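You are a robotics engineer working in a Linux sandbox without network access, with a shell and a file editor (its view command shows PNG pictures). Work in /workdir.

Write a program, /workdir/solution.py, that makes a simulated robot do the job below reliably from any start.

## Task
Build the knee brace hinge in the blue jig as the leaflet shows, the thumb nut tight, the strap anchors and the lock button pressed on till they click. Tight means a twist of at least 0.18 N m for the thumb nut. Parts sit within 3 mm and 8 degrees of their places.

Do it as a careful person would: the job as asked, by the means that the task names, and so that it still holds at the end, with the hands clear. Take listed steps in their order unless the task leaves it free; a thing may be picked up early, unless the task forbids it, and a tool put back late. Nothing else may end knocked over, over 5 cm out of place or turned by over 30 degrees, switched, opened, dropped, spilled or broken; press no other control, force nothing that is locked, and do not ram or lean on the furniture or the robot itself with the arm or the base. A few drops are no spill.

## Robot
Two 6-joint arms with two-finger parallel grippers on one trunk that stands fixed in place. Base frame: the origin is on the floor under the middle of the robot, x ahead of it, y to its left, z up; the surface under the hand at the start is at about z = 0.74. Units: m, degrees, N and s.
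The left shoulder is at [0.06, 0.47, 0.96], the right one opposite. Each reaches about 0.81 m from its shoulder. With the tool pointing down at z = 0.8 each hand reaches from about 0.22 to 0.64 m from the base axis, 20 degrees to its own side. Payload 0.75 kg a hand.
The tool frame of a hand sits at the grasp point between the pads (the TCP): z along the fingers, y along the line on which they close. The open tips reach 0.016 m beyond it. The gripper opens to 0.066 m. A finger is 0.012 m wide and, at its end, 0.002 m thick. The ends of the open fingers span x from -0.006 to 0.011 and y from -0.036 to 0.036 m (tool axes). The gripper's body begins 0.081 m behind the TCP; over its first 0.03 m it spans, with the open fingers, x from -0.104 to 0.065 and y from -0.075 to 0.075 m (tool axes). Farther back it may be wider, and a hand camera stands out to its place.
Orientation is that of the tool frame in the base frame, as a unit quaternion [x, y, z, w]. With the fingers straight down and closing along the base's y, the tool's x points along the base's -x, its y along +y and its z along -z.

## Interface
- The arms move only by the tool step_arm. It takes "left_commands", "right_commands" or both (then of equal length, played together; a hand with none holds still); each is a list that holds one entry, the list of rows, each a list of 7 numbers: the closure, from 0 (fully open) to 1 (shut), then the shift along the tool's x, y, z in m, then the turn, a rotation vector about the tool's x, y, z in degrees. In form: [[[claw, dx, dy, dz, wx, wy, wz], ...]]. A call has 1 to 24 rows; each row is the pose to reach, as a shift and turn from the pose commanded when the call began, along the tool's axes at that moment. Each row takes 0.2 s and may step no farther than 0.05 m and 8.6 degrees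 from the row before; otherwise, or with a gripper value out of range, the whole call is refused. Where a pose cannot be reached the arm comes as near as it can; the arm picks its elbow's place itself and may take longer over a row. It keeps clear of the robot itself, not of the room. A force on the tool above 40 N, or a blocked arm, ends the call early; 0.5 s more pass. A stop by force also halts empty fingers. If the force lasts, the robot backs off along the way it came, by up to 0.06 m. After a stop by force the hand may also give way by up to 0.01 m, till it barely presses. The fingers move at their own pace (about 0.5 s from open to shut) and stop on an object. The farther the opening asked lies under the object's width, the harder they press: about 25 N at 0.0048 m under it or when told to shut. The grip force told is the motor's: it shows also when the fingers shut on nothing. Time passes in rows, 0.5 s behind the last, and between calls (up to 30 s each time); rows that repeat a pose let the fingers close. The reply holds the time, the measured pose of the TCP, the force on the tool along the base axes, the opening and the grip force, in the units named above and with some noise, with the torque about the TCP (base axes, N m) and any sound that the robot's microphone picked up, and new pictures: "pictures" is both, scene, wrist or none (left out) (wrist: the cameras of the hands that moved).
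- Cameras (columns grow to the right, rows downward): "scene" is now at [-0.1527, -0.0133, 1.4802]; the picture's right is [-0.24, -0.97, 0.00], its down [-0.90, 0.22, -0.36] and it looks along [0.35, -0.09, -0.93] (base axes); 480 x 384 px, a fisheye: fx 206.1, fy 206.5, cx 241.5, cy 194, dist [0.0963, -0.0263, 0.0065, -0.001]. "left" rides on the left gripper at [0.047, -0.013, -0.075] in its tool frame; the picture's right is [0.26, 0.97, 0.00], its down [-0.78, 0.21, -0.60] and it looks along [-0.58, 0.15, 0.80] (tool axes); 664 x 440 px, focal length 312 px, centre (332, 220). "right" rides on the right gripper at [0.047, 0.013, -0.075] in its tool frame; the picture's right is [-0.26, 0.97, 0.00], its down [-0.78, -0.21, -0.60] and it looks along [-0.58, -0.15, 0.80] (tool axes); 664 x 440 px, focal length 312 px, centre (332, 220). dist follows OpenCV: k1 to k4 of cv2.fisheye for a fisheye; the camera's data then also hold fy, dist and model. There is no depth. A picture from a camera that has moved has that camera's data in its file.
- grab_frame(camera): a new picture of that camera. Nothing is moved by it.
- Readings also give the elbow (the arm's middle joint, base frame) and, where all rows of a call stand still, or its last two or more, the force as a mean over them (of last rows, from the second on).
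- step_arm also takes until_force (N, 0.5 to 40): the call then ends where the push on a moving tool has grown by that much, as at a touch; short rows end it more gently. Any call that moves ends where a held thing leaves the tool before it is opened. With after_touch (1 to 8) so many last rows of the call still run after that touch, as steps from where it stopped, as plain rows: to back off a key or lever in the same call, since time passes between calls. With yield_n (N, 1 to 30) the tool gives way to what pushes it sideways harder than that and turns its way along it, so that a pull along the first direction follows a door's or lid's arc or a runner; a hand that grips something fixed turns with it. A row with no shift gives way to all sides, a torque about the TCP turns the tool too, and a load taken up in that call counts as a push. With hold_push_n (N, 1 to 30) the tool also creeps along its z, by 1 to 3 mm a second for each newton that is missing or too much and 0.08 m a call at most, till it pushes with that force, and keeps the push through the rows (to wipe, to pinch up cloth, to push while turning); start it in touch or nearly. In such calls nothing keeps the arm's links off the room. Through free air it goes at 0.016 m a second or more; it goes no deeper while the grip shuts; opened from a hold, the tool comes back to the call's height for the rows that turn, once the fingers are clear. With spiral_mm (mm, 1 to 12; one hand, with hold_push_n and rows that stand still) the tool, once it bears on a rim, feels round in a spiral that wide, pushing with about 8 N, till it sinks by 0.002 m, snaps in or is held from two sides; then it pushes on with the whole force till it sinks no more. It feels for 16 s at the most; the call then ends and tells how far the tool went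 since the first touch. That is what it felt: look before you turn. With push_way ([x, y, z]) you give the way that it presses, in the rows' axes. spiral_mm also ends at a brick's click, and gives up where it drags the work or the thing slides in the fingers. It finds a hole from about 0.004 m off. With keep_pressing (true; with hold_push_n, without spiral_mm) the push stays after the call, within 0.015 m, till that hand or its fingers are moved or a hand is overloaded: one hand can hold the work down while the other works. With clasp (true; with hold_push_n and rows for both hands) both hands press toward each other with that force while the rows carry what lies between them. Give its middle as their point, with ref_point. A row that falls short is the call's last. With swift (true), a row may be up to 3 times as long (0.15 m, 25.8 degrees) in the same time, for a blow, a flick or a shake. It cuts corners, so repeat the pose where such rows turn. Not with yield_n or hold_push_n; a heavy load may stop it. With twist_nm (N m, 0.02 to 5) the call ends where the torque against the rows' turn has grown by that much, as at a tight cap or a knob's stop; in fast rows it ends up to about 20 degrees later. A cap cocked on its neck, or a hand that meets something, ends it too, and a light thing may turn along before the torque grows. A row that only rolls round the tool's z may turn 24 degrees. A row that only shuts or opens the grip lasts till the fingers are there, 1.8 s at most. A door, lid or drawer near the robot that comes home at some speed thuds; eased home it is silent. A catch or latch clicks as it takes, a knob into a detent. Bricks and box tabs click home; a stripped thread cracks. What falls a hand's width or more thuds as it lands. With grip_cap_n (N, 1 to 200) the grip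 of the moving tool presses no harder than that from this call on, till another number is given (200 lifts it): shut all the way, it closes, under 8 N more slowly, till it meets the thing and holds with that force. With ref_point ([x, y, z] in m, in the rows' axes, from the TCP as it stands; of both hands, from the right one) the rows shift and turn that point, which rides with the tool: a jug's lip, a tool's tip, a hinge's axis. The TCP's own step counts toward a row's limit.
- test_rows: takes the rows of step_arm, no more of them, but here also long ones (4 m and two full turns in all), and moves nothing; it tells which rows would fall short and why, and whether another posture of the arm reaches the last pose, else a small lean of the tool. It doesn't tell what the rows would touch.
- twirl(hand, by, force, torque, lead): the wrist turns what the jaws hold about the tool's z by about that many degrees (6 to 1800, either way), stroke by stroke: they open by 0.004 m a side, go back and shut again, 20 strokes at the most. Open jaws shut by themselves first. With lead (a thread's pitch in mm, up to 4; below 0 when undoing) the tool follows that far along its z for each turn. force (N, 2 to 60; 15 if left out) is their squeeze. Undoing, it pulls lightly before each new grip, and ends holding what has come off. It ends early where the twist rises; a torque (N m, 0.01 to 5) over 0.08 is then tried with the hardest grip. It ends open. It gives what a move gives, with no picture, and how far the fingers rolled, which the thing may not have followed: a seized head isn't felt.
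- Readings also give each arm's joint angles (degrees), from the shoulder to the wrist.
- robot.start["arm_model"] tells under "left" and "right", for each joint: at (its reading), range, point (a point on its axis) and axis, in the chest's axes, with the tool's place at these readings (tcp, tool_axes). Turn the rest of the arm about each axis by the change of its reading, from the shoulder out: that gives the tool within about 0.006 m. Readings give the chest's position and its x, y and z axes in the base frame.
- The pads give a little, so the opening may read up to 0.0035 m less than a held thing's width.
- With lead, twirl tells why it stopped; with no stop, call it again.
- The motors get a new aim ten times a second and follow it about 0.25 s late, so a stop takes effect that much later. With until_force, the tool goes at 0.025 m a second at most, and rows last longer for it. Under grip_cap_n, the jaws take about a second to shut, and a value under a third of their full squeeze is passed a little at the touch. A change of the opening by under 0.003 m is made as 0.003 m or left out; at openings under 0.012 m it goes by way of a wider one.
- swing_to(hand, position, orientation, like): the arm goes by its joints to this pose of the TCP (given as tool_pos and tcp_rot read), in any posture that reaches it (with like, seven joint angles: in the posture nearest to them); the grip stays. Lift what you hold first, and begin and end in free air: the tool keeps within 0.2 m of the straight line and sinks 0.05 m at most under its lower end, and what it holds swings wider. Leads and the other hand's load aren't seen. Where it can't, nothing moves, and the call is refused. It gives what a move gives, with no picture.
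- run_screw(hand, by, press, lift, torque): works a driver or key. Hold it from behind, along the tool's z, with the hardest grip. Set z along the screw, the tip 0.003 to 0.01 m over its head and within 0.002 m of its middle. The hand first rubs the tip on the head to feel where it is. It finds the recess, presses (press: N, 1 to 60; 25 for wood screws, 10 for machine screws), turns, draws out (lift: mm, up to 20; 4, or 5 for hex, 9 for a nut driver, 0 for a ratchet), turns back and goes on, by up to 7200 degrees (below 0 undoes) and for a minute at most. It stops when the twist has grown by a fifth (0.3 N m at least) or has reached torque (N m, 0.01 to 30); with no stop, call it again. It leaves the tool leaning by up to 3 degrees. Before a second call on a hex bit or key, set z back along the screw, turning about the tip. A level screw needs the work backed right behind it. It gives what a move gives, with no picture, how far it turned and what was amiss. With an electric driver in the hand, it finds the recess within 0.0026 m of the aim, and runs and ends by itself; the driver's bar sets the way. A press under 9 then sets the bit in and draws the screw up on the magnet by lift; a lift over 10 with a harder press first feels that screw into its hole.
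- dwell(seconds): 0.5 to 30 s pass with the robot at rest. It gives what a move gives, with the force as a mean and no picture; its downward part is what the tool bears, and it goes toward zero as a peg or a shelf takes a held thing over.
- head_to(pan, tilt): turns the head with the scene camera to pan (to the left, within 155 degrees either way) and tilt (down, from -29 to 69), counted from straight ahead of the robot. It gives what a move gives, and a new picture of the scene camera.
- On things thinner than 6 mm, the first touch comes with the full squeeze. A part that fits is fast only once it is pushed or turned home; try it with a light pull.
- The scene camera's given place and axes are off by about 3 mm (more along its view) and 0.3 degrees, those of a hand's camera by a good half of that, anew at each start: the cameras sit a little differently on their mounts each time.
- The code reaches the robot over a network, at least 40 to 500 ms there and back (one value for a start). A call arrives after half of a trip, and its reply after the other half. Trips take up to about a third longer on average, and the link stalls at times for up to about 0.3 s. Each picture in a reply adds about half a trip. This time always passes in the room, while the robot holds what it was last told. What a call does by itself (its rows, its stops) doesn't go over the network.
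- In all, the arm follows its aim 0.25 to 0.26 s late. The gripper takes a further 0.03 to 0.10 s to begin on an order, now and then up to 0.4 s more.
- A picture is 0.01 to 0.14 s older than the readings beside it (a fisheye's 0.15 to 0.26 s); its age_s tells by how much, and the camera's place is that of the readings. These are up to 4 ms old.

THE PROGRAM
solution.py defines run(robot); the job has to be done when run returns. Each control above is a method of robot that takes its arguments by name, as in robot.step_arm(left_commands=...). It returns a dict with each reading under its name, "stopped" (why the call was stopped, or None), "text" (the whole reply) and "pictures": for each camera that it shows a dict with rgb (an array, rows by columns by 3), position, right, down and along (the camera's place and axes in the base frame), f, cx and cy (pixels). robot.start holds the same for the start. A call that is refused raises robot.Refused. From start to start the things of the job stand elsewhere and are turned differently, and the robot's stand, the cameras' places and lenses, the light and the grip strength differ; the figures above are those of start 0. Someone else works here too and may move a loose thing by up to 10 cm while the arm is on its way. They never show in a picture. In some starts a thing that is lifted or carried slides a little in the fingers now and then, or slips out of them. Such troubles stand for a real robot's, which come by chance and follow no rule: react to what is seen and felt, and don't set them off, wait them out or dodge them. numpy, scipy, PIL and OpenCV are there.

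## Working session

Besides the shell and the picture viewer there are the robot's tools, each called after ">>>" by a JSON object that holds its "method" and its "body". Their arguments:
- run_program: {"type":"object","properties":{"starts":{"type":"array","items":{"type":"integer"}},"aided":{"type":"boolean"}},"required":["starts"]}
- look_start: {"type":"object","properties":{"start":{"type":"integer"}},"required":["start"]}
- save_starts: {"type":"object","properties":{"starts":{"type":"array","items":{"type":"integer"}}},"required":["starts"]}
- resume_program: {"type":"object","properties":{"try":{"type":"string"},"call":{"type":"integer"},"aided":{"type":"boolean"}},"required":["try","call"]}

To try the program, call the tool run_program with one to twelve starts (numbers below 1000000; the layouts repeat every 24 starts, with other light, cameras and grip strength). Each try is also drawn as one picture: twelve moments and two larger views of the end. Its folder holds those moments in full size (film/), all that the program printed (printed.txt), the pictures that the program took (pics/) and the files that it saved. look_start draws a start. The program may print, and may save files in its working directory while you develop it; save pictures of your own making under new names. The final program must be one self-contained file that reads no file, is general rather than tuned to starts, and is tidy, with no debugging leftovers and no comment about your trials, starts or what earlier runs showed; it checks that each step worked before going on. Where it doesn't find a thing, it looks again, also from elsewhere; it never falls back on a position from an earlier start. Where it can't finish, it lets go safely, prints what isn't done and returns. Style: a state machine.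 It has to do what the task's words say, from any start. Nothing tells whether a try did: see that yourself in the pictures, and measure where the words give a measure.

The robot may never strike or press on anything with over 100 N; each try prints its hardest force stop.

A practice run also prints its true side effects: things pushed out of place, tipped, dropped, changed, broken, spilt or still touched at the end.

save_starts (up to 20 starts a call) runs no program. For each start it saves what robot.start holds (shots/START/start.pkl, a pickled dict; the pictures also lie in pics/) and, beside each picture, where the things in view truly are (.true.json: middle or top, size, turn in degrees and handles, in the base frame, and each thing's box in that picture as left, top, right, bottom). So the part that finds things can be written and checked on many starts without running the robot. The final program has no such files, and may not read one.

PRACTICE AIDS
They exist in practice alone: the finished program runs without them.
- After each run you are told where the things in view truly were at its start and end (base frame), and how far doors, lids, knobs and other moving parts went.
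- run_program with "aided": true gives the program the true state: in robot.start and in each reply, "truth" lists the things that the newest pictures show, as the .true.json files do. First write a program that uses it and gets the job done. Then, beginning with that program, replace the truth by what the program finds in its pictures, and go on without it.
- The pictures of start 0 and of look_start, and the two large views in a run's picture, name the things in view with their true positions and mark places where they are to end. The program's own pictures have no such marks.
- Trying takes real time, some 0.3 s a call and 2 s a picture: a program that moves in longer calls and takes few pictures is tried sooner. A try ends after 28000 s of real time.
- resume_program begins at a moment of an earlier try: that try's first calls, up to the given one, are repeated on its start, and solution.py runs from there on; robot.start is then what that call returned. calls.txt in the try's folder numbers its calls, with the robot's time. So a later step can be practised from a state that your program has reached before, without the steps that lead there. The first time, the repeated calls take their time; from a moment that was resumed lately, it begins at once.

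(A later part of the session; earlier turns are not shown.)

```bash
cd /workdir; ls; wc -l src/*.py
```

```text
dev
pics
runs
shots
solution.py
src
start0
  191 src/a_geometry.py
  130 src/b_models.py
  327 src/c_vision.py
   63 src/d_arm_model.py
  156 src/e_belief.py
  264 src/f_arm.py
  160 src/g_scene.py
  185 src/h_plan.py
  507 src/i_job.py
 1983 total
```

```bash
cd /workdir; cat src/f_arm.py
```

```text
# ---------------------------------------------------------------- moving soft arms

# The last stretch down to a goal: its height, and how much it slants.
GLIDE, SLANT = 9.6 * MM, 0.17


class Interrupted(Exception):
    """A move was stopped, or what the hand held has left the fingers."""


class Slack:
    """Learns how far from its command each joint comes to rest: sag under weight, and friction against its way."""

    # Per joint, in degrees: sag, sag per N m more than the usual load, friction, friction per N m more.
    USUAL = np.array([[0, 0, 0.22, 0], [1.4, 0.15, 0.78, 0.07], [0.5, 0.15, 0.46, 0.05],
                      [0, 1.1, 0.14, 0], [0.07, 0.4, 0.1, 0], [0, 0, 0.27, 0]]) * DEG
    DOUBT = np.array([[0.03, 0, 0.06, 0], [0.15, 0.04, 0.1, 0.02], [0.2, 0.2, 0.1, 0.08],
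                      [0.08, 0.6, 0.05, 0], [0.1, 0.5, 0.06, 0.1], [0.08, 0, 0.08, 0]]) * DEG
    LOAD = np.array([0, 8.5, 3.8, 0, 0, 0])

    def __init__(self, hand):
        self.hand = hand
        self.values = self.USUAL.ravel()
        self.cov = np.diag(np.r_[self.DOUBT.ravel() ** 2, np.diag(spread(0.5 * MM, 0.1 * DEG))])

    def terms(self, q, way):
        load = weight_torques(self.hand, q) - self.LOAD
        return (np.eye(6)[:, :, None] * np.c_[np.ones(6), load, -way, -way * load]).reshape(6, 24)

    def command(self, q, way):
        """The pose to command so that the joints, each going its way (1, -1, or 0 for staying), rest at q."""
        return forward(self.hand, q - self.terms(q, way) @ self.values)[0]

    def doubt_command(self, cov):
        self.cov[24:, 24:] += cov

    def learn(self, command, q, way, moved):
        """Learn from where the joints have come to rest. Gives the pose that they show to be commanded."""
        slopes = forward(self.hand, q)[1]
        rows = np.c_[slopes @ self.terms(q, way), np.eye(6)]
        unexplained = np.where(moved, 0.04 * DEG, 1.0 * DEG)
        noise = spread(0.7 * MM, 0.12 * DEG) + slopes * unexplained ** 2 @ slopes.T
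        miss = gap(self.command(q, way), command)
        self.doubt_command(spread(0.06 * MM, 0.01 * DEG))
        if miss @ np.linalg.solve(rows @ self.cov @ rows.T + noise, miss) > 40:
            LOG(f"    heal {self.hand} {(miss / ([MM] * 3 + [DEG] * 3)).round(1)}")
            self.doubt_command(np.outer(miss, miss) + spread(1 * MM, 0.1 * DEG))
        gain = self.cov @ rows.T @ np.linalg.inv(rows @ self.cov @ rows.T + noise)
        self.cov = self.cov - gain @ rows @ self.cov
        self.values = self.values + gain[:24] @ miss
        return nudge(command, gain[24:] @ miss)


class Arm:
    WORTH_MOVING = np.array([0.02, 0.04, 0.08, 0.12, 0.1, 0.25]) * DEG
    SOFTNESS = np.array([0.3, 0.15, 0.15, 1.1, 0.4, 1.1])

    def __init__(self, robot, belief, hand):
        self.robot, self.hand = robot, hand
        self.tool = Tool(belief, hand, self.joints_in(robot.start))
        self.camera = Frame(belief, self.tool, camera_mount(hand), spread(1.2 * MM, 0.15 * DEG))
        self.slack = Slack(hand)
        self.command = None
        self.closure = 0.0
        self.held_width = 0.0
        self.opening = robot.start[hand + "_opening"]
        self.reply = robot.start
        self.whites = []

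    def joints_in(self, reply):
        tool = pose(reply[self.hand + "_tool_pos"], Rotation.from_quat(reply[self.hand + "_tcp_rot"]).as_matrix())
        return joints_for(self.hand, tool)

    def read(self, reply):
        self.reply = reply
        self.opening = max(0.0, reply[self.hand + "_opening"])
        self.tool.follow(self.joints_in(reply))

    def shot(self, picture=None):
        picture = picture or self.robot.grab_frame(camera=self.hand)["pictures"][self.hand]
        self.whites.append(table_white(picture["rgb"]))
        usual = np.median(self.whites, 0)
        return Shot(picture, usual * np.clip(self.whites[-1].mean() / usual.mean(), 0.9, 1.1))

    def fingers(self):
        return [(FINGERS[side], pose([0, side * self.opening / 2, 0])) for side in (1, -1)]

    def swing(self, tool):
        """Go by the joints through free air, which also makes the commanded pose and the wrist's posture known."""
        q = self.tool.joints(tool)
        self.command = self.slack.command(q, np.sign(q - self.tool.q))
        self.read(self.robot.swing_to(hand=self.hand, position=self.command[:3, 3].tolist(),
                                      orientation=Rotation.from_matrix(self.command[:3, :3]).as_quat().tolist(),
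                                      like=np.insert((q - JOINT_ZERO) / DEG, 2, 0).round(1).tolist()))

    def flipped(self):
        return self.reply[self.hand + "_joint angles"][5] < 5

    def holds(self):
        return self.opening > self.held_width - 5.5 * MM

    def heard(self, sound):
        return sound in self.reply["text"].lower()

    def send(self, commands, **options):
        """Command these poses row by row."""
        rows, before = [], self.command
        for command in commands:
            step = gap(command, before)
            count = int(max(norm(step[:3]) / 0.045, norm(step[3:]) / (8.4 * DEG))) + 1
            rows += [nudge(before, step * (k + 1) / count) for k in range(count)]
            before = command
        for first in range(0, len(rows), 24):
            steps = [both_halves(self.command[:3, :3].T) @ gap(command, self.command) for command in rows[first:first + 24]]
            table = [[self.closure, *step[:3].round(4).tolist(), *(step[3:] / DEG).round(2).tolist()] for step in steps]
            reply = self.robot.step_arm(**{self.hand + "_commands": [table]}, **options)
            self.command = self.command @ pose(table[-1][1:4], turn(np.multiply(table[-1][4:], DEG)))
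            self.read(reply)
            if reply["stopped"]:
                self.command = forward(self.hand, self.tool.q)[0]
                self.slack.doubt_command(spread(5 * MM, 0.7 * DEG))
            if reply["stopped"] or not self.holds():
                raise Interrupted(self)

    def follow(self, path, free=True, fingers_first=False, **options):
        """Pass through these joint angles, a row each, taking up each joint's friction before it is to move."""
        start = self.tool.q
        way, turned, commands = np.zeros(6), start.copy(), [self.command] * fingers_first
        path = [start, *path, path[-1]]
        for k, q in enumerate(path):
            ahead = path[min(k + 2, len(path) - 1)] - turned
            way = np.where(np.abs(ahead) > self.WORTH_MOVING, np.sign(ahead), way)
            turned = np.where(way * (q - turned) > 0, q, turned)
            commands.append(self.slack.command(turned, way))
        self.send(commands, **options)
        if free:
            moved = (way != 0) & (np.abs(path[-1] - path[max(0, len(path) - 6)]) > 2 * self.WORTH_MOVING)
            self.command = self.slack.learn(self.command, self.tool.q, way, moved)

    def line(self, *legs):
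        """Joint angles along straight ways, each given as (goal, length of a row), easing in and out."""
        start, path = self.tool.world(), []
        for goal, pace in legs:
            step = gap(goal, start)
            path += [self.tool.joints(nudge(start, step * share)) for share in eased(max(norm(step[:3]), 0.2 * norm(step[3:])) / pace)]
            start = goal
        return path

    def slide(self, goal, pace=0.012, free=True):
        self.follow(self.line((goal, pace)), free)

    def swivel(self, goal, centre, angle, **options):
        """Swivel the hand by angle about the upright through centre so as to end at goal."""
        start = gap(self.tool.world(), swivelled(goal, centre, -angle))
        shares = np.linspace(0, 1, int(abs(angle) / (7.6 * DEG)) + 2)[1:]
        self.follow([self.tool.joints(nudge(swivelled(goal, centre, (share - 1) * angle), start * (1 - share))) for share in shares], **options)

    def twist(self, centre):
        """The torque on the hand about the upright through centre."""
        arm = self.tool.world()[:3, 3] - centre
        return self.reply[self.hand + "_ft_torque"][2] + np.cross(arm, self.reply[self.hand + "_force"])[2]

    def inlet(self, goal):
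        """Two level ways along which the hand can close in on goal while it sinks, with no joint having to turn back."""
        q = self.tool.joints(goal)
        slopes = forward(self.hand, q)[1]
        rates, levers = np.linalg.pinv(slopes, 0.003)[:, :3], np.linalg.norm(slopes[:3], axis=0)

        def turning_back(ways):
            moves = (DOWN + SLANT * np.array([[1, 1], [0, 0], [2, 0], [0, 2], [2, 2]]) @ ways) @ rates.T * GLIDE
            return (np.clip(-np.sign(moves[0]) * moves, 0, 2 * Slack.USUAL[:, 2]) @ levers).sum()

        return min((rot_z(-SIDE[self.hand] * q[0]).T[:2] * np.array(signs)[:, None] for signs in SIGNS), key=turning_back)

    def hover(self, goal):
        """Come to rest on the slanting way down to goal, with every joint's friction taken up. Gives the inlet."""
        ways = self.inlet(goal)
        back = -(DOWN + SLANT * ways.sum(0)) * GLIDE
        self.follow(self.line((shifted(goal, 2.2 * back), 0.013), (shifted(goal, back), 0.005)))
        return ways

    def lacking(self, goal, point):
        return apply(goal, point) - apply(self.tool.world(), point)

    def glide(self, goal, point, ways):
        """From a hover, creep until a point of the hand is at its place at goal. Tells how far beside it that ends."""
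        for _ in range(5):
            lack = self.lacking(goal, point)
            if lack[2] > -0.9 * MM:
                break
            down = min(-lack[2], 5 * MM)
            level = np.clip(ways @ lack * (0.95 * down / -lack[2]) ** 0.7 * 0.85, 0, 2.5 * SLANT * down) @ ways
            self.creep(down, way=level + DOWN * creep_length(creep_rows(down)))
            LOG("glide", arm=self, goal=goal, point=point)
        return norm(self.lacking(goal, point)[:2])

    def sink(self, goal, point):
        """Lower a point of the hand gently to its height at goal, or until it is held up."""
        stalls = 0
        while -self.lacking(goal, point)[2] > 1 * MM and stalls < 2:
            before = -self.lacking(goal, point)[2]
            self.creep(before)
            LOG(f"sink {before / MM:.1f}", arm=self, goal=goal, point=point)
            stalls += -self.lacking(goal, point)[2] > 0.7 * before

    def travel(self, goal, rise):
        """Go by the joints. rise tells for a pose on the way how much higher the hand has to pass."""
        start, end = self.tool.q, self.tool.joints(goal)
        rows = max(norm(goal[:3, 3] - self.tool.world()[:3, 3]) / 0.026, np.abs(end - start).max() / (5 * DEG))
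        path = np.array([start + share * (end - start) for share in [0, *eased(rows)]])
        models = [self.tool.model(q) for q in path]
        rises = np.array([max(0.0, rise(tool)) for tool, _ in models])
        order = np.arange(len(path))
        rises = (rises - 0.012 * np.abs(order - order[:, None])).max(1)
        lifts = np.outer(rises / [slopes[2, 1] for _, slopes in models], [0, 1, 0, 0, 0, 0])
        up, down = (np.linspace(0, 1, int(rises[k] / 0.012 + 0.7), endpoint=False)[:, None] * lifts[k] for k in (0, -1))
        self.follow([*(start + up), *(path + lifts), *(end + down[::-1]), end])

    def rise(self, height, pace=0.012):
        goal = raised(self.tool.world(), height)
        for _ in range(3):
            self.slide(goal, pace)
            if self.lacking(goal, np.zeros(3))[2] < 6 * MM:
                break

    def creep(self, distance, force=3, way=DOWN):
        """Push along a way for about that far. Unlike a move to a pose, this adds no scatter."""
        rows, before = creep_rows(distance), forward(self.hand, self.tool.q)[0]
        way = gap(forward(self.hand, self.tool.joints(shifted(self.tool.world(), way / norm(way) * 5 * MM)))[0], before)[:3]
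        way /= norm(way)
        self.send([self.command] * rows, hold_push_n=force, push_way=(way @ self.command[:3, :3]).round(3).tolist())
        gone, free = gap(forward(self.hand, self.tool.q)[0], before)[:3] @ way, creep_length(rows)
        self.command = shifted(self.command, way * min(free, gone + (1.6 + force / 2.2) * MM))
        doubt = np.r_[way, 0, 0, 0] * (0.3 * MM + 0.6 * np.clip(free - gone, 0, force * MM))
        self.slack.doubt_command(np.outer(doubt, doubt))

    def giving_way(self):
        """The way in which to push so that the soft joints press straight down."""
        slopes = forward(self.hand, self.tool.q)[1][:3]
        return slopes * self.SOFTNESS @ slopes.T @ DOWN

    def open_on_the_way(self, opening):
        self.closure = float(np.clip(1 - opening / FULL_OPENING, 0, 1))
        self.held_width = 0.0

    def grip(self, opening, **options):
        self.open_on_the_way(opening)
        self.send([self.command] * 2, **options)


def creep_rows(distance):
    return int(np.clip(distance / (3.2 * MM) + 0.85, 1, 24))


def creep_length(rows):
    """How far a push of so many rows goes through free air."""
    return max(1.6, 3.2 * rows - 1.8) * MM


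def eased(rows):
    shares = np.linspace(0, 1, int(rows) + 2)[1:]
    return shares ** 2 * (3 - 2 * shares)
```

```bash
cd /workdir; cat src/i_job.py
```

```text
# ---------------------------------------------------------------- the job

SEATED = spread(0.8 * MM, 2 * DEG, 2 * DEG, 3 * MM)
ON_TRAY = level(1.5 * MM, 2 * DEG)
SOFT_GRIP = {"pad": 7}
PRESS_FORCE, TIGHT_TWIST = 30, 0.27
# Where a part may be set down to be taken anew: in the tray's frame, and on either side of the table.
TRAY_SPOTS = [pose([0, y * MM, 7.3 * MM]) for y in (20, 60)]
TABLE_SPOTS = [pose([x, y * side, TABLE_Z]) for x in (0.55, 0.64) for y in (0.32, 0.41, 0.5) for side in (1, -1)]
# Where to try a part that doesn't go in: mm along and across the hand's direction.
SEARCH = ((0, 0), (-0.5, 0), (-1.8, 0), (1.3, 0), (-0.3, 1.4), (-0.3, -1.4), (-3, 0), (0, 0))
# Where the left hand looks for things (x, y, tilt of the hand, turn of the hand); the right one mirrors it.
VIEWS = ((0.44, 0.39, 0, 0), (0.6, 0.4, 5, 25), (0.4, 0.33, 0, 20), (0.69, 0.36, 15, 0), (0.58, 0.29, 5, -20),
         (0.77, 0.34, 22, -15), (0.45, 0.5, 0, 0), (0.72, 0.48, 18, 10), (0.68, 0.22, 20, 15), (0.46, 0.12, 0, 0))


def in_fingers(part, shift, angle):
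    """Covariance for a held part that may slide by shift (mm along the tool's axes) and turn about the fingertips."""
    about = lever(part.local[:3, 3] - GRIP_POINT)
    return about @ np.diag(np.square([*np.multiply(shift, MM), angle, angle, angle])) @ about.T


def viewpoint(hand, x, y, tilt, swivel=0, distance=0.3):
    """The pose from which the hand's camera sees a point of the table clear of the fingers."""
    rotation = leaning(heading_to(hand, (x, y)) + swivel * DEG, tilt * DEG)
    seen = camera_mount(hand)[:3, 3] + distance * np.array([-0.38, 0.08 * SIDE[hand], 0.92])
    return pose([x, y, TABLE_Z] - rotation @ seen, rotation)


def side_view(hand, x, y, tilt, swivel):
    return viewpoint(hand, x, y * SIDE[hand], tilt, swivel * SIDE[hand])


def views_of(point, distance):
    """Ways to look at a point from above, the nearer hand's first, as (hand, pose)."""
    reach = {hand: norm(point[:2] - shoulder(hand)[:2]) for hand in HANDS}
    return [(hand, viewpoint(hand, *point[:2], np.clip((reach[hand] + 0.3 - distance - 0.46) * 90, 0, 32), swivel, distance))
            for swivel in (0, 25 * SIDE[min(HANDS, key=reach.get)]) for hand in sorted(HANDS, key=reach.get) if reach[hand] < 0.82]


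def resting_pose(hand):
    return pose([0.34, 0.43 * SIDE[hand], 0.94], leaning(-0.15 * SIDE[hand], 0))


class Job:
    """A state machine: each state is a method that returns the next one."""

    def __init__(self, robot):
        self.robot = robot
        self.scene = Scene(robot)
        self.arms = self.scene.arms
        self.placed = []
        self.part = self.plan = self.stroke = None
        self.origin = self.stopover = self.last_seen = None
        self.aside = np.zeros(3)
        self.tries = self.strokes = self.stops = self.upsets = 0
        self.twists = [0.08]
        self.struck = None

    @property
    def step(self):
        return STEPS[len(self.placed)]

    def run(self, state):
        while state:
            LOG("state", job=self, state=state)
            try:
                state = state()
            except Interrupted as interruption:
                self.struck, self.upsets = interruption.args[0], self.upsets + 1
                state = self.recover if self.upsets < 20 else self.report
            except self.robot.Refused:
                state = self.report if state == self.give_up else self.give_up

    # ------------------------------------------------------------ moving about

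    def go(self, arm, goal):
        """Travel to goal over everything, with the other arm out of the way."""
        other = self.arms[HANDS[1 - HANDS.index(arm.hand)]]
        way = np.linspace(arm.tool.world()[:2, 3], goal[:2, 3], 10)
        if np.linalg.norm(way - other.tool.world()[:2, 3], axis=1).min() < 0.38:
            self.rest(other)
        self.cross(arm, goal)

    def rest(self, arm):
        if norm(gap(arm.tool.world(), resting_pose(arm.hand))[:3]) > 0.05:
            self.cross(arm, resting_pose(arm.hand))

    def load(self, arm):
        """Points on the hand and on what it holds, in the tool's frame."""
        held = [thing for thing in self.scene.things if thing.parent is arm.tool]
        return np.vstack([hand_skin(arm.opening)[::3]] + [apply(thing.local, solid.corners) for thing in held for solid in thing.kind.solids])

    def cross(self, arm, goal):
        relief, load = Relief(self.scene.standing()), self.load(arm)
        arm.travel(goal, lambda tool: relief.rise(apply(tool, load), 15) + 0.014)

    def lift(self, arm, least):
        """Go straight up until the hand and its load are clear of all that stands near."""
        arm.rise(max(least, Relief(self.scene.standing()).rise(apply(arm.tool.world(), self.load(arm)), 8) + 0.008))

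    def come_down(self, arm, goal, point, tolerance, look=lambda: True):
        """Bring a point of the hand down to its place at the pose goal(), unless a last look on the way fails."""
        for attempt in range(5):
            ways = arm.hover(goal())
            LOG("hover", arm=arm, goal=goal(), point=point())
            if attempt in (0, 2) and not look():
                return False
            lack, within = ways @ arm.lacking(goal(), point()), tolerance * (1 + 0.2 * attempt)
            near = -within < lack.min() and lack.max() < 2.3 * SLANT * GLIDE + within
            if (near or attempt == 4) and arm.glide(goal(), point(), ways) < within:
                break
        return True

    def scan(self, hand, view, floor=0.0):
        arm = self.arms[hand]
        arm.open_on_the_way(FULL_OPENING)
        self.go(arm, view)
        self.scene.take_stock(arm, self.scene.photograph(arm), self.missing(), floor)

    # ------------------------------------------------------------ parts and their seats

    def loose(self, name):
        return [thing for thing in self.scene.things if thing.name == name and not thing.lost and thing not in self.placed]

    def missing(self):
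        names = [step.name for step in STEPS[len(self.placed):]]
        return [name for name in sorted(set(names)) for _ in range(names.count(name) - len(self.loose(name)))]

    def base(self):
        return self.scene.jig if self.step.on is None else self.placed[self.step.on]

    def guides(self):
        """The placed parts whose pins or holes the part of this step has to meet, and the top one on the post."""
        steps = [] if self.step.on is None else [self.step.on, *BAR_CUFFS.get(self.step.name, ())]
        on_post = [part for part, step in zip(self.placed, STEPS) if step.on == HUB == self.step.on]
        return [self.placed[k] for k in steps] + on_post[-1:]

    def stir(self):
        """Whatever is touched may shift within its play."""
        for part in self.placed[HUB:HUB + 1] + self.guides():
            part.loosen(level(0.4 * MM, 0.15 * DEG) * (1 if part.parent is self.scene.jig else 0.25))

    def seat(self):
        """Where the part of this step belongs, given how the parts under it lie."""
        step, jig = self.step, self.scene.jig.world()
        base = inverse(jig) @ self.base().world()
        x, y, _ = apply(base, [step.x * MM, step.y * MM, (step.z + step.gate) * MM - base[2, 3]])
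        studs = np.array([apply(inverse(jig), self.placed[k].world()[:3, 3])[:2] - [x, y] for k in BAR_CUFFS.get(step.name, ())])
        if len(studs):
            yaw = -np.mean(studs[:, 0] / studs[:, 1])
        elif step.name in ("button", "anchor"):
            yaw = yaw_of(inverse(jig) @ self.placed[THIGH_BAR if y > 0 else CALF_BAR].world())
        else:
            yaw = -y / 0.038 if step.name == "plate" else 0.0
        return jig @ pose([x, y, step.z * MM], rot_z(yaw))

    def target(self):
        """Where the part is going, turned the way in which it is to go in."""
        if self.stopover is not None:
            return self.stopover
        seat, period = self.seat(), self.part.kind.period * DEG
        turned = yaw_of(self.plan.seat) - yaw_of(seat)
        return seat @ yawed(round(turned / period) * period if period > 90 * DEG else turned)

    def plan_for(self, part, spots):
        """How to take a part to its seat: by way of one of the spots, if there are any."""
        task = (self.arms.values(), Relief(self.scene.standing(part)), part.kind, part.world(), self.seat(), self.step)
        return plan_relay(*task, spots) if spots else plan_move(*task)

    def over(self, height, back=0.0):
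        """The hand's pose that holds the part so high over where it is going."""
        return backed(shifted(self.target(), self.aside) @ inverse(self.part.local), height, back)

    def look_at_held(self, *others):
        part, arm = self.part, self.plan.arm
        if part.name in SOFT_GRIP:
            part.kind = squeezed(KINDS[part.name], arm.opening)
        return self.scene.look(arm, *others, part)

    def held_point(self):
        return self.part.local[:3, 3]

    def height(self):
        """How far the part is above its seat."""
        return (self.part.world() - self.seat())[2, 3]

    def grip_height(self):
        """How far the fingertips are above where they will be with the part in its seat."""
        return -self.plan.arm.lacking(self.over(0), GRIP_POINT)[2]

    def lower(self, height):
        """Sink the held part to this height over its seat. Tells whether it has gone in so far."""
        part, arm = self.part, self.plan.arm
        arm.sink(self.over(height), self.held_point())
        part.loosen(0.1 * part.play)
        self.stir()
        self.look_at_held()
        LOG(f"entered {height / MM:.0f} at {self.height() / MM:.1f} tilt {tilt_of(part.world()) / DEG:.1f}", arm=arm, goal=self.over(height), point=self.held_point())
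        caught = self.step.on is None and tilt_of(part.world()) > 4 * DEG
        return self.height() < height + 2.8 * MM and norm(gap(part.world(), self.seat())[:2]) < 4 * MM and not caught

    def sits(self):
        off, period = gap(self.part.world(), self.seat()), self.part.kind.period * DEG
        turned = abs(wrap(yaw_of(self.part.world()) - yaw_of(self.seat()), period)) if period > 90 * DEG else 0.0
        LOG(f"sits {self.part.name} {(off[:3] / MM).round(1)} tilt {tilt_of(self.part.world()) / DEG:.1f} turned {turned / DEG:.1f}")
        return norm(off[:2]) < 3 * MM and off[2] < 1.8 * MM and tilt_of(self.part.world()) < 3 * DEG and turned < 8 * DEG

    def lose(self):
        self.part.lost, self.last_seen = True, self.part.world()[:3, 3]

    # ------------------------------------------------------------ states: finding things

    def start(self):
        for hand, arm in self.arms.items():
            self.scene.calibrate(arm, arm.shot(self.robot.start["pictures"][hand]))
            arm.swing(resting_pose(hand))
        for pan, tilt in ((0, 50), (10, 40), (-10, 60)):
            picture = self.robot.head_to(pan=pan, tilt=tilt)["pictures"]["scene"]
            jig, tray = (find_board(picture, KINDS[name].solids[0], tint) for name, tint in (("jig", 1), ("tray", -1)))
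            if jig is not None and tray is not None:
                break
        else:
            return self.give_up
        rough = spread(6 * MM, 0.01 * DEG, 1.2 * DEG, 0.05 * MM)
        self.scene.jig, self.scene.tray = self.scene.add("jig", None, jig, rough, None), self.scene.add("tray", None, tray, rough, None)
        for name, *at in TRAY_PLACES:
            self.scene.add(name, self.scene.tray, pose(np.array(at) * MM), level(0.7 * MM, 0.3 * DEG), ON_TRAY)
        return self.survey

    def survey(self):
        """Each hand first finds its own errors by the jig and the tray, and then the loose parts on its side."""
        for hand in HANDS[::-1]:
            arm = self.arms[hand]
            for view in ((0.5, 0.14, 0, 0), (0.52, 0.18, 10, -20), (0.5, 0.1, 0, 20)):
                self.go(arm, side_view(hand, *view))
                if self.scene.photograph(arm).anchored:
                    break
            else:
                return self.give_up
            self.scan(hand, side_view(hand, *VIEWS[0]))
        for view, hand in itertools.product(VIEWS[1:5], HANDS[::-1]):
            if self.missing():
                self.scan(hand, side_view(hand, *view))
        LOG(f"missing {self.missing()}")
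        return self.choose

    def search(self):
        """Look for the part of this step: first about where it was last seen, then all over the table."""
        before = len(self.loose(self.step.name))
        near = [] if self.last_seen is None else views_of(self.last_seen, 0.28)
        for k, (hand, view) in enumerate(near + [(hand, side_view(hand, *view)) for view in VIEWS for hand in HANDS]):
            self.scan(hand, view, 13 * MM if k < len(near) else 0.0)
            if len(self.loose(self.step.name)) > before:
                self.last_seen = None
                return self.choose
        return self.give_up

    def choose(self):
        """Settle which part to take for this step, with which hand and by which grip."""
        if len(self.placed) == len(STEPS):
            return self.withdraw
        self.tries += 1
        if self.tries > 7:
            return self.give_up
        for spots in ([], [self.scene.tray.world() @ spot for spot in TRAY_SPOTS], TABLE_SPOTS):
            options = [(plan, part) for part in self.loose(self.step.name) if (plan := self.plan_for(part, spots))]
            if options:
                break
        else:
            return self.search
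        self.plan, self.part = min(options, key=lambda option: option[0].cost)
        self.stopover, self.aside = self.plan.seat if spots else None, np.zeros(3)
        self.part.local = inverse(self.part.outer()) @ self.plan.start
        LOG(f"plan {self.step.name} {self.plan.arm.hand} cost {self.plan.cost:.1f} tilt {180 - tilt_of(self.plan.hold) / DEG:.0f} drop {self.plan.drop / MM:.1f} relay {bool(spots)} width {self.plan.width / MM:.0f} skew {self.plan.skew / DEG:.0f}")
        return self.pick

    # ------------------------------------------------------------ states: moving a part

    def pick(self):
        part, plan, arm = self.part, self.plan, self.plan.arm

        def grasp(up=0.0, back=0.0):
            return backed(part.world() @ yawed(plan.skew) @ plan.hold, up, back)

        def in_place():
            part.lost = not self.scene.look(arm, part)[0]
            moved = gap(part.world(), plan.start)
            return not part.lost and norm(moved[:3]) < 0.01 and norm(moved[3:]) < 10 * DEG

        arm.open_on_the_way(plan.opening)
        self.go(arm, grasp(0.055, 0.035))
        if not (in_place() and self.come_down(arm, grasp, lambda: GRIP_POINT, 1.2 * MM, in_place)):
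            self.last_seen = part.world()[:3, 3]
            return self.search if part.lost else self.choose
        LOG("grasp", arm=arm, goal=grasp())
        arm.grip(0, grip_cap_n=SOFT_GRIP.get(part.name, 200))
        LOG(f"  opening {arm.opening / MM:.1f} of {plan.width / MM:.0f}")
        arm.held_width = plan.width * (0.7 if part.name in SOFT_GRIP else 1)
        if not arm.holds() or arm.opening > plan.width + 2 * MM + abs(plan.skew) * 0.015:
            arm.grip(plan.opening)
            self.lift(arm, 0.03)
            part.loosen(part.play)
            return self.choose
        self.origin = part.world()
        part.local = part.local @ yawed(plan.skew)
        part.hand_over(arm.tool)
        part.play = in_fingers(part, (2.5, 1.5, 2.5), 5 * DEG)
        part.loosen(in_fingers(part, (0.4, 1.5, 0.4), 0.7 * DEG) + part.play * abs(plan.skew) * 3)
        across = lever(GRIP_POINT - inverse(plan.hold)[:3, 3])[1] / (0.3 * MM)
        self.scene.belief.absorb(arm.tool, part, Fit(inverse(plan.hold), np.outer(across, across), np.zeros(6), 1, 1))
        self.lift(arm, 0.03)
        return self.place if self.stopover is None else self.set_down

    def set_down(self):
        """Leave the part at the stopover, to be taken anew."""
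        part, plan, arm = self.part, self.plan, self.plan.arm
        self.aside = np.zeros(3)
        self.go(arm, self.over(0.03))
        self.look_at_held()
        self.come_down(arm, lambda: self.over(3 * MM), self.held_point, 1.5 * MM)
        arm.sink(self.over(0), self.held_point())
        arm.grip(plan.width + 2 * LET_GO)
        part.put(None, self.stopover, level(2 * MM, 3 * DEG), LOOSE)
        self.lift(arm, 0.03)
        return self.choose

    def place(self):
        """Bring the part over its seat and lower it in. Where it is held up, try a little to the side."""
        plan, arm, step = self.plan, self.plan.arm, self.step
        gate = step.gate * MM
        stages = [gate - 6 * MM, plan.drop] if gate - plan.drop > 15 * MM else [plan.drop]

        def look():
            return self.look_at_held(*self.guides())

        for aside in SEARCH:
            self.go(arm, self.over(gate + 0.025, 0.03))
            look()
            if not within_reach(arm, self.over(plan.drop)):
                break
            self.aside = rot_z(heading_of(arm.tool.world())) @ [*aside, 0] * MM
            self.come_down(arm, lambda: self.over(gate + 1.5 * MM), self.held_point, step.within * MM, look)
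            if all(self.lower(height) for height in stages):
                return self.release
            arm.rise(gate + 12 * MM - min(self.height(), self.grip_height()), 0.006)
            self.part.loosen(0.1 * self.part.play)
        self.stopover = self.origin
        return self.set_down

    def release(self):
        part, plan, arm, base = self.part, self.plan, self.plan.arm, self.base()
        arm.grip(plan.width + 2 * LET_GO)
        play = 0.7 * MM if base is self.scene.jig else 0.35 * MM
        part.put(base, inverse(base.world()) @ self.target(), spread(play, 0.3 * DEG, 1.2 * DEG, 0.3 * MM), SEATED)
        self.stir()
        self.lift(arm, 0.02)
        arm.open_on_the_way(FULL_OPENING)
        return self.check

    def check(self):
        """See that the part sits in its seat; if it doesn't, it is taken anew."""
        part, arm = self.part, self.plan.arm
        views = [(arm.hand, backed(arm.tool.world(), 0.015, 0.04))] + views_of(part.world()[:3, 3], 0.22)
        seen = False
        for hand, view in views:
            self.arms[hand].open_on_the_way(FULL_OPENING)
            self.go(self.arms[hand], view)
            if self.scene.look(self.arms[hand], part, *self.guides())[0]:
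                if self.sits():
                    return self.reach_nut if part.name == "nut" else self.press if self.step.home else self.next_step
                seen = True
        if seen:
            return self.choose
        self.lose()
        return self.search

    def next_step(self):
        self.placed.append(self.part)
        self.tries = 0
        return self.choose

    # ------------------------------------------------------------ states: screwing and pressing home

    def stroke_start(self):
        return shifted(self.stroke.hold, self.part.world()[:3, 3])

    def reach_nut(self):
        nut = self.part
        self.stroke = plan_stroke(self.arms.values(), Relief(self.scene.standing(nut)), raised(self.seat(), -self.step.home * MM))
        arm = self.stroke.arm
        LOG(f"stroke {arm.hand} {self.stroke.angle / DEG:.0f}")
        arm.open_on_the_way(NUT_OPENING)
        self.go(arm, backed(self.stroke_start(), 0.04, 0.02))
        self.scene.look(arm, nut)
        self.come_down(arm, self.stroke_start, lambda: GRIP_POINT, 2 * MM)
        return self.screw

    def wind(self, start, centre, pieces):
        """Grip the nut and turn it through a stroke, piece by piece. Tells whether the twist rose to tight on the way."""
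        arm, angle = self.stroke.arm, self.stroke.angle / pieces
        arm.open_on_the_way(0)
        for k in range(1, pieces + 1):
            end = raised(swivelled(start, centre, -k * angle), -1.5 * MM * k / pieces)
            arm.swivel(end, centre, -angle, free=False, fingers_first=k == 1, grip_cap_n=200)
            LOG(f"turned {k}/{pieces} twist {arm.twist(centre):.2f}", arm=arm, goal=end)
            if arm.twist(centre) > np.median(self.twists) + TIGHT_TWIST:
                arm.slide(arm.tool.world(), free=False)
                return True
            self.twists.append(arm.twist(centre))
        return False

    def screw(self):
        """One stroke. The nut is tight when it is down and two strokes in a row end on the twist."""
        nut, arm = self.part, self.stroke.arm
        centre, start, heading = nut.world()[:3, 3], self.stroke_start(), heading_of(arm.tool.world())
        left = self.height() + self.step.home * MM
        tight = self.wind(start, centre, int(self.stroke.angle / ((13 if left < 1.1 * MM or self.stops else 45) * DEG)) + 1)
        turned, gripped = wrap(heading - heading_of(arm.tool.world())), arm.opening > 0.03
        self.strokes, self.stops = self.strokes + 1, self.stops + 1 if tight and gripped and left < 2.2 * MM else 0
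        arm.open_on_the_way(NUT_OPENING)
        arm.swivel(start, centre, turned, fingers_first=True)
        nut.local = nut.local @ yawed(-turned)
        nut.loosen(spread(0.1 * MM, 0.1 * DEG, 8 * DEG, 0.4 * MM))
        self.placed[HUB].loosen(level(0.4 * MM, 0))
        seen = self.scene.look(arm, nut)[0]
        LOG(f"stroke {self.strokes} turned {turned / DEG:.0f} tight {tight} height {self.height() / MM:.1f}", arm=arm, goal=self.stroke_start())
        worn_out = self.strokes * self.stroke.angle > 24 * np.pi
        if self.stops < 2 and (seen or gripped) and not worn_out:
            return self.screw
        self.lift(arm, 0.03)
        for part in self.placed:
            part.loosen(level(0.4 * MM, 0.5 * DEG))
        return self.next_step if self.stops >= 2 else self.give_up if worn_out else self.check

    def press(self):
        """Set the fingertips on the part and press until it clicks."""
        part = self.part
        press = plan_press(self.arms.values(), Relief(self.scene.standing(part)), part.world())
        arm, clicked = press.arm, False

        def touch():
            return raised(part.world() @ press.hold, 1 * MM)

        for _ in range(3):
            arm.open_on_the_way(FULL_OPENING)
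            self.go(arm, backed(touch(), 0.03, 0.015))
            self.scene.look(arm, part)
            arm.open_on_the_way(PRESS_OPENING)
            self.come_down(arm, touch, lambda: TIP_CORNER, 1.5 * MM)
            arm.sink(raised(touch(), -1.5 * MM), TIP_CORNER)
            arm.creep(28 * MM, PRESS_FORCE, arm.giving_way())
            LOG(f"pressed {arm.hand} {180 - tilt_of(press.hold) / DEG:.0f}", arm=arm, goal=touch(), point=TIP_CORNER)
            clicked = arm.heard("click")
            arm.rise(0.025)
            part.loosen(spread(0.3 * MM, 0.3 * DEG, 1 * DEG, 1.5 * MM))
            self.scene.look(arm, part)
            LOG(f"clicked {clicked} height {self.height() / MM:.1f}")
            if clicked or self.height() < (0.6 - self.step.home) * MM:
                return self.next_step
        return self.give_up

    # ------------------------------------------------------------ states: trouble, and the end

    def recover(self):
        """After a stop or a slip: get the hand clear, and go on with what it still holds."""
        part, arm = self.part, self.struck
        carried = part is not None and part.parent is arm.tool
        arm.send([arm.command] * 2) if carried and arm.holds() else arm.grip(min(FULL_OPENING, max(arm.opening + 2 * LET_GO, 0.02)))
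        if carried and arm.held_width and not arm.flipped():
            part.loosen(part.play)
            self.lift(arm, 0.02)
            return self.place if self.stopover is None else self.set_down
        if carried:
            self.lose()
            part.put(None, self.origin, level(2 * MM, 3 * DEG), LOOSE)
            part.lost = True
        self.lift(arm, 0.03)
        if arm.flipped():
            arm.rise(0.1)
            arm.swing(resting_pose(arm.hand))
        if part is None:
            return self.survey
        return self.search if carried else self.check if part.parent is self.base() else self.choose

    def give_up(self):
        """Let go safely: what is held goes back to where it was taken from."""
        if self.part is not None and isinstance(self.part.parent, Tool):
            self.stopover = self.origin
            self.set_down()
        return self.withdraw

    def withdraw(self):
        for arm in self.arms.values():
            self.rest(arm)
        return self.report

    def report(self):
        left = [step.name for step in STEPS[len(self.placed):]]
        print("Not done: " + ", ".join(left) if left else "The hinge is built.")


def run(robot):
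    job = Job(robot)
    job.run(job.start)
```

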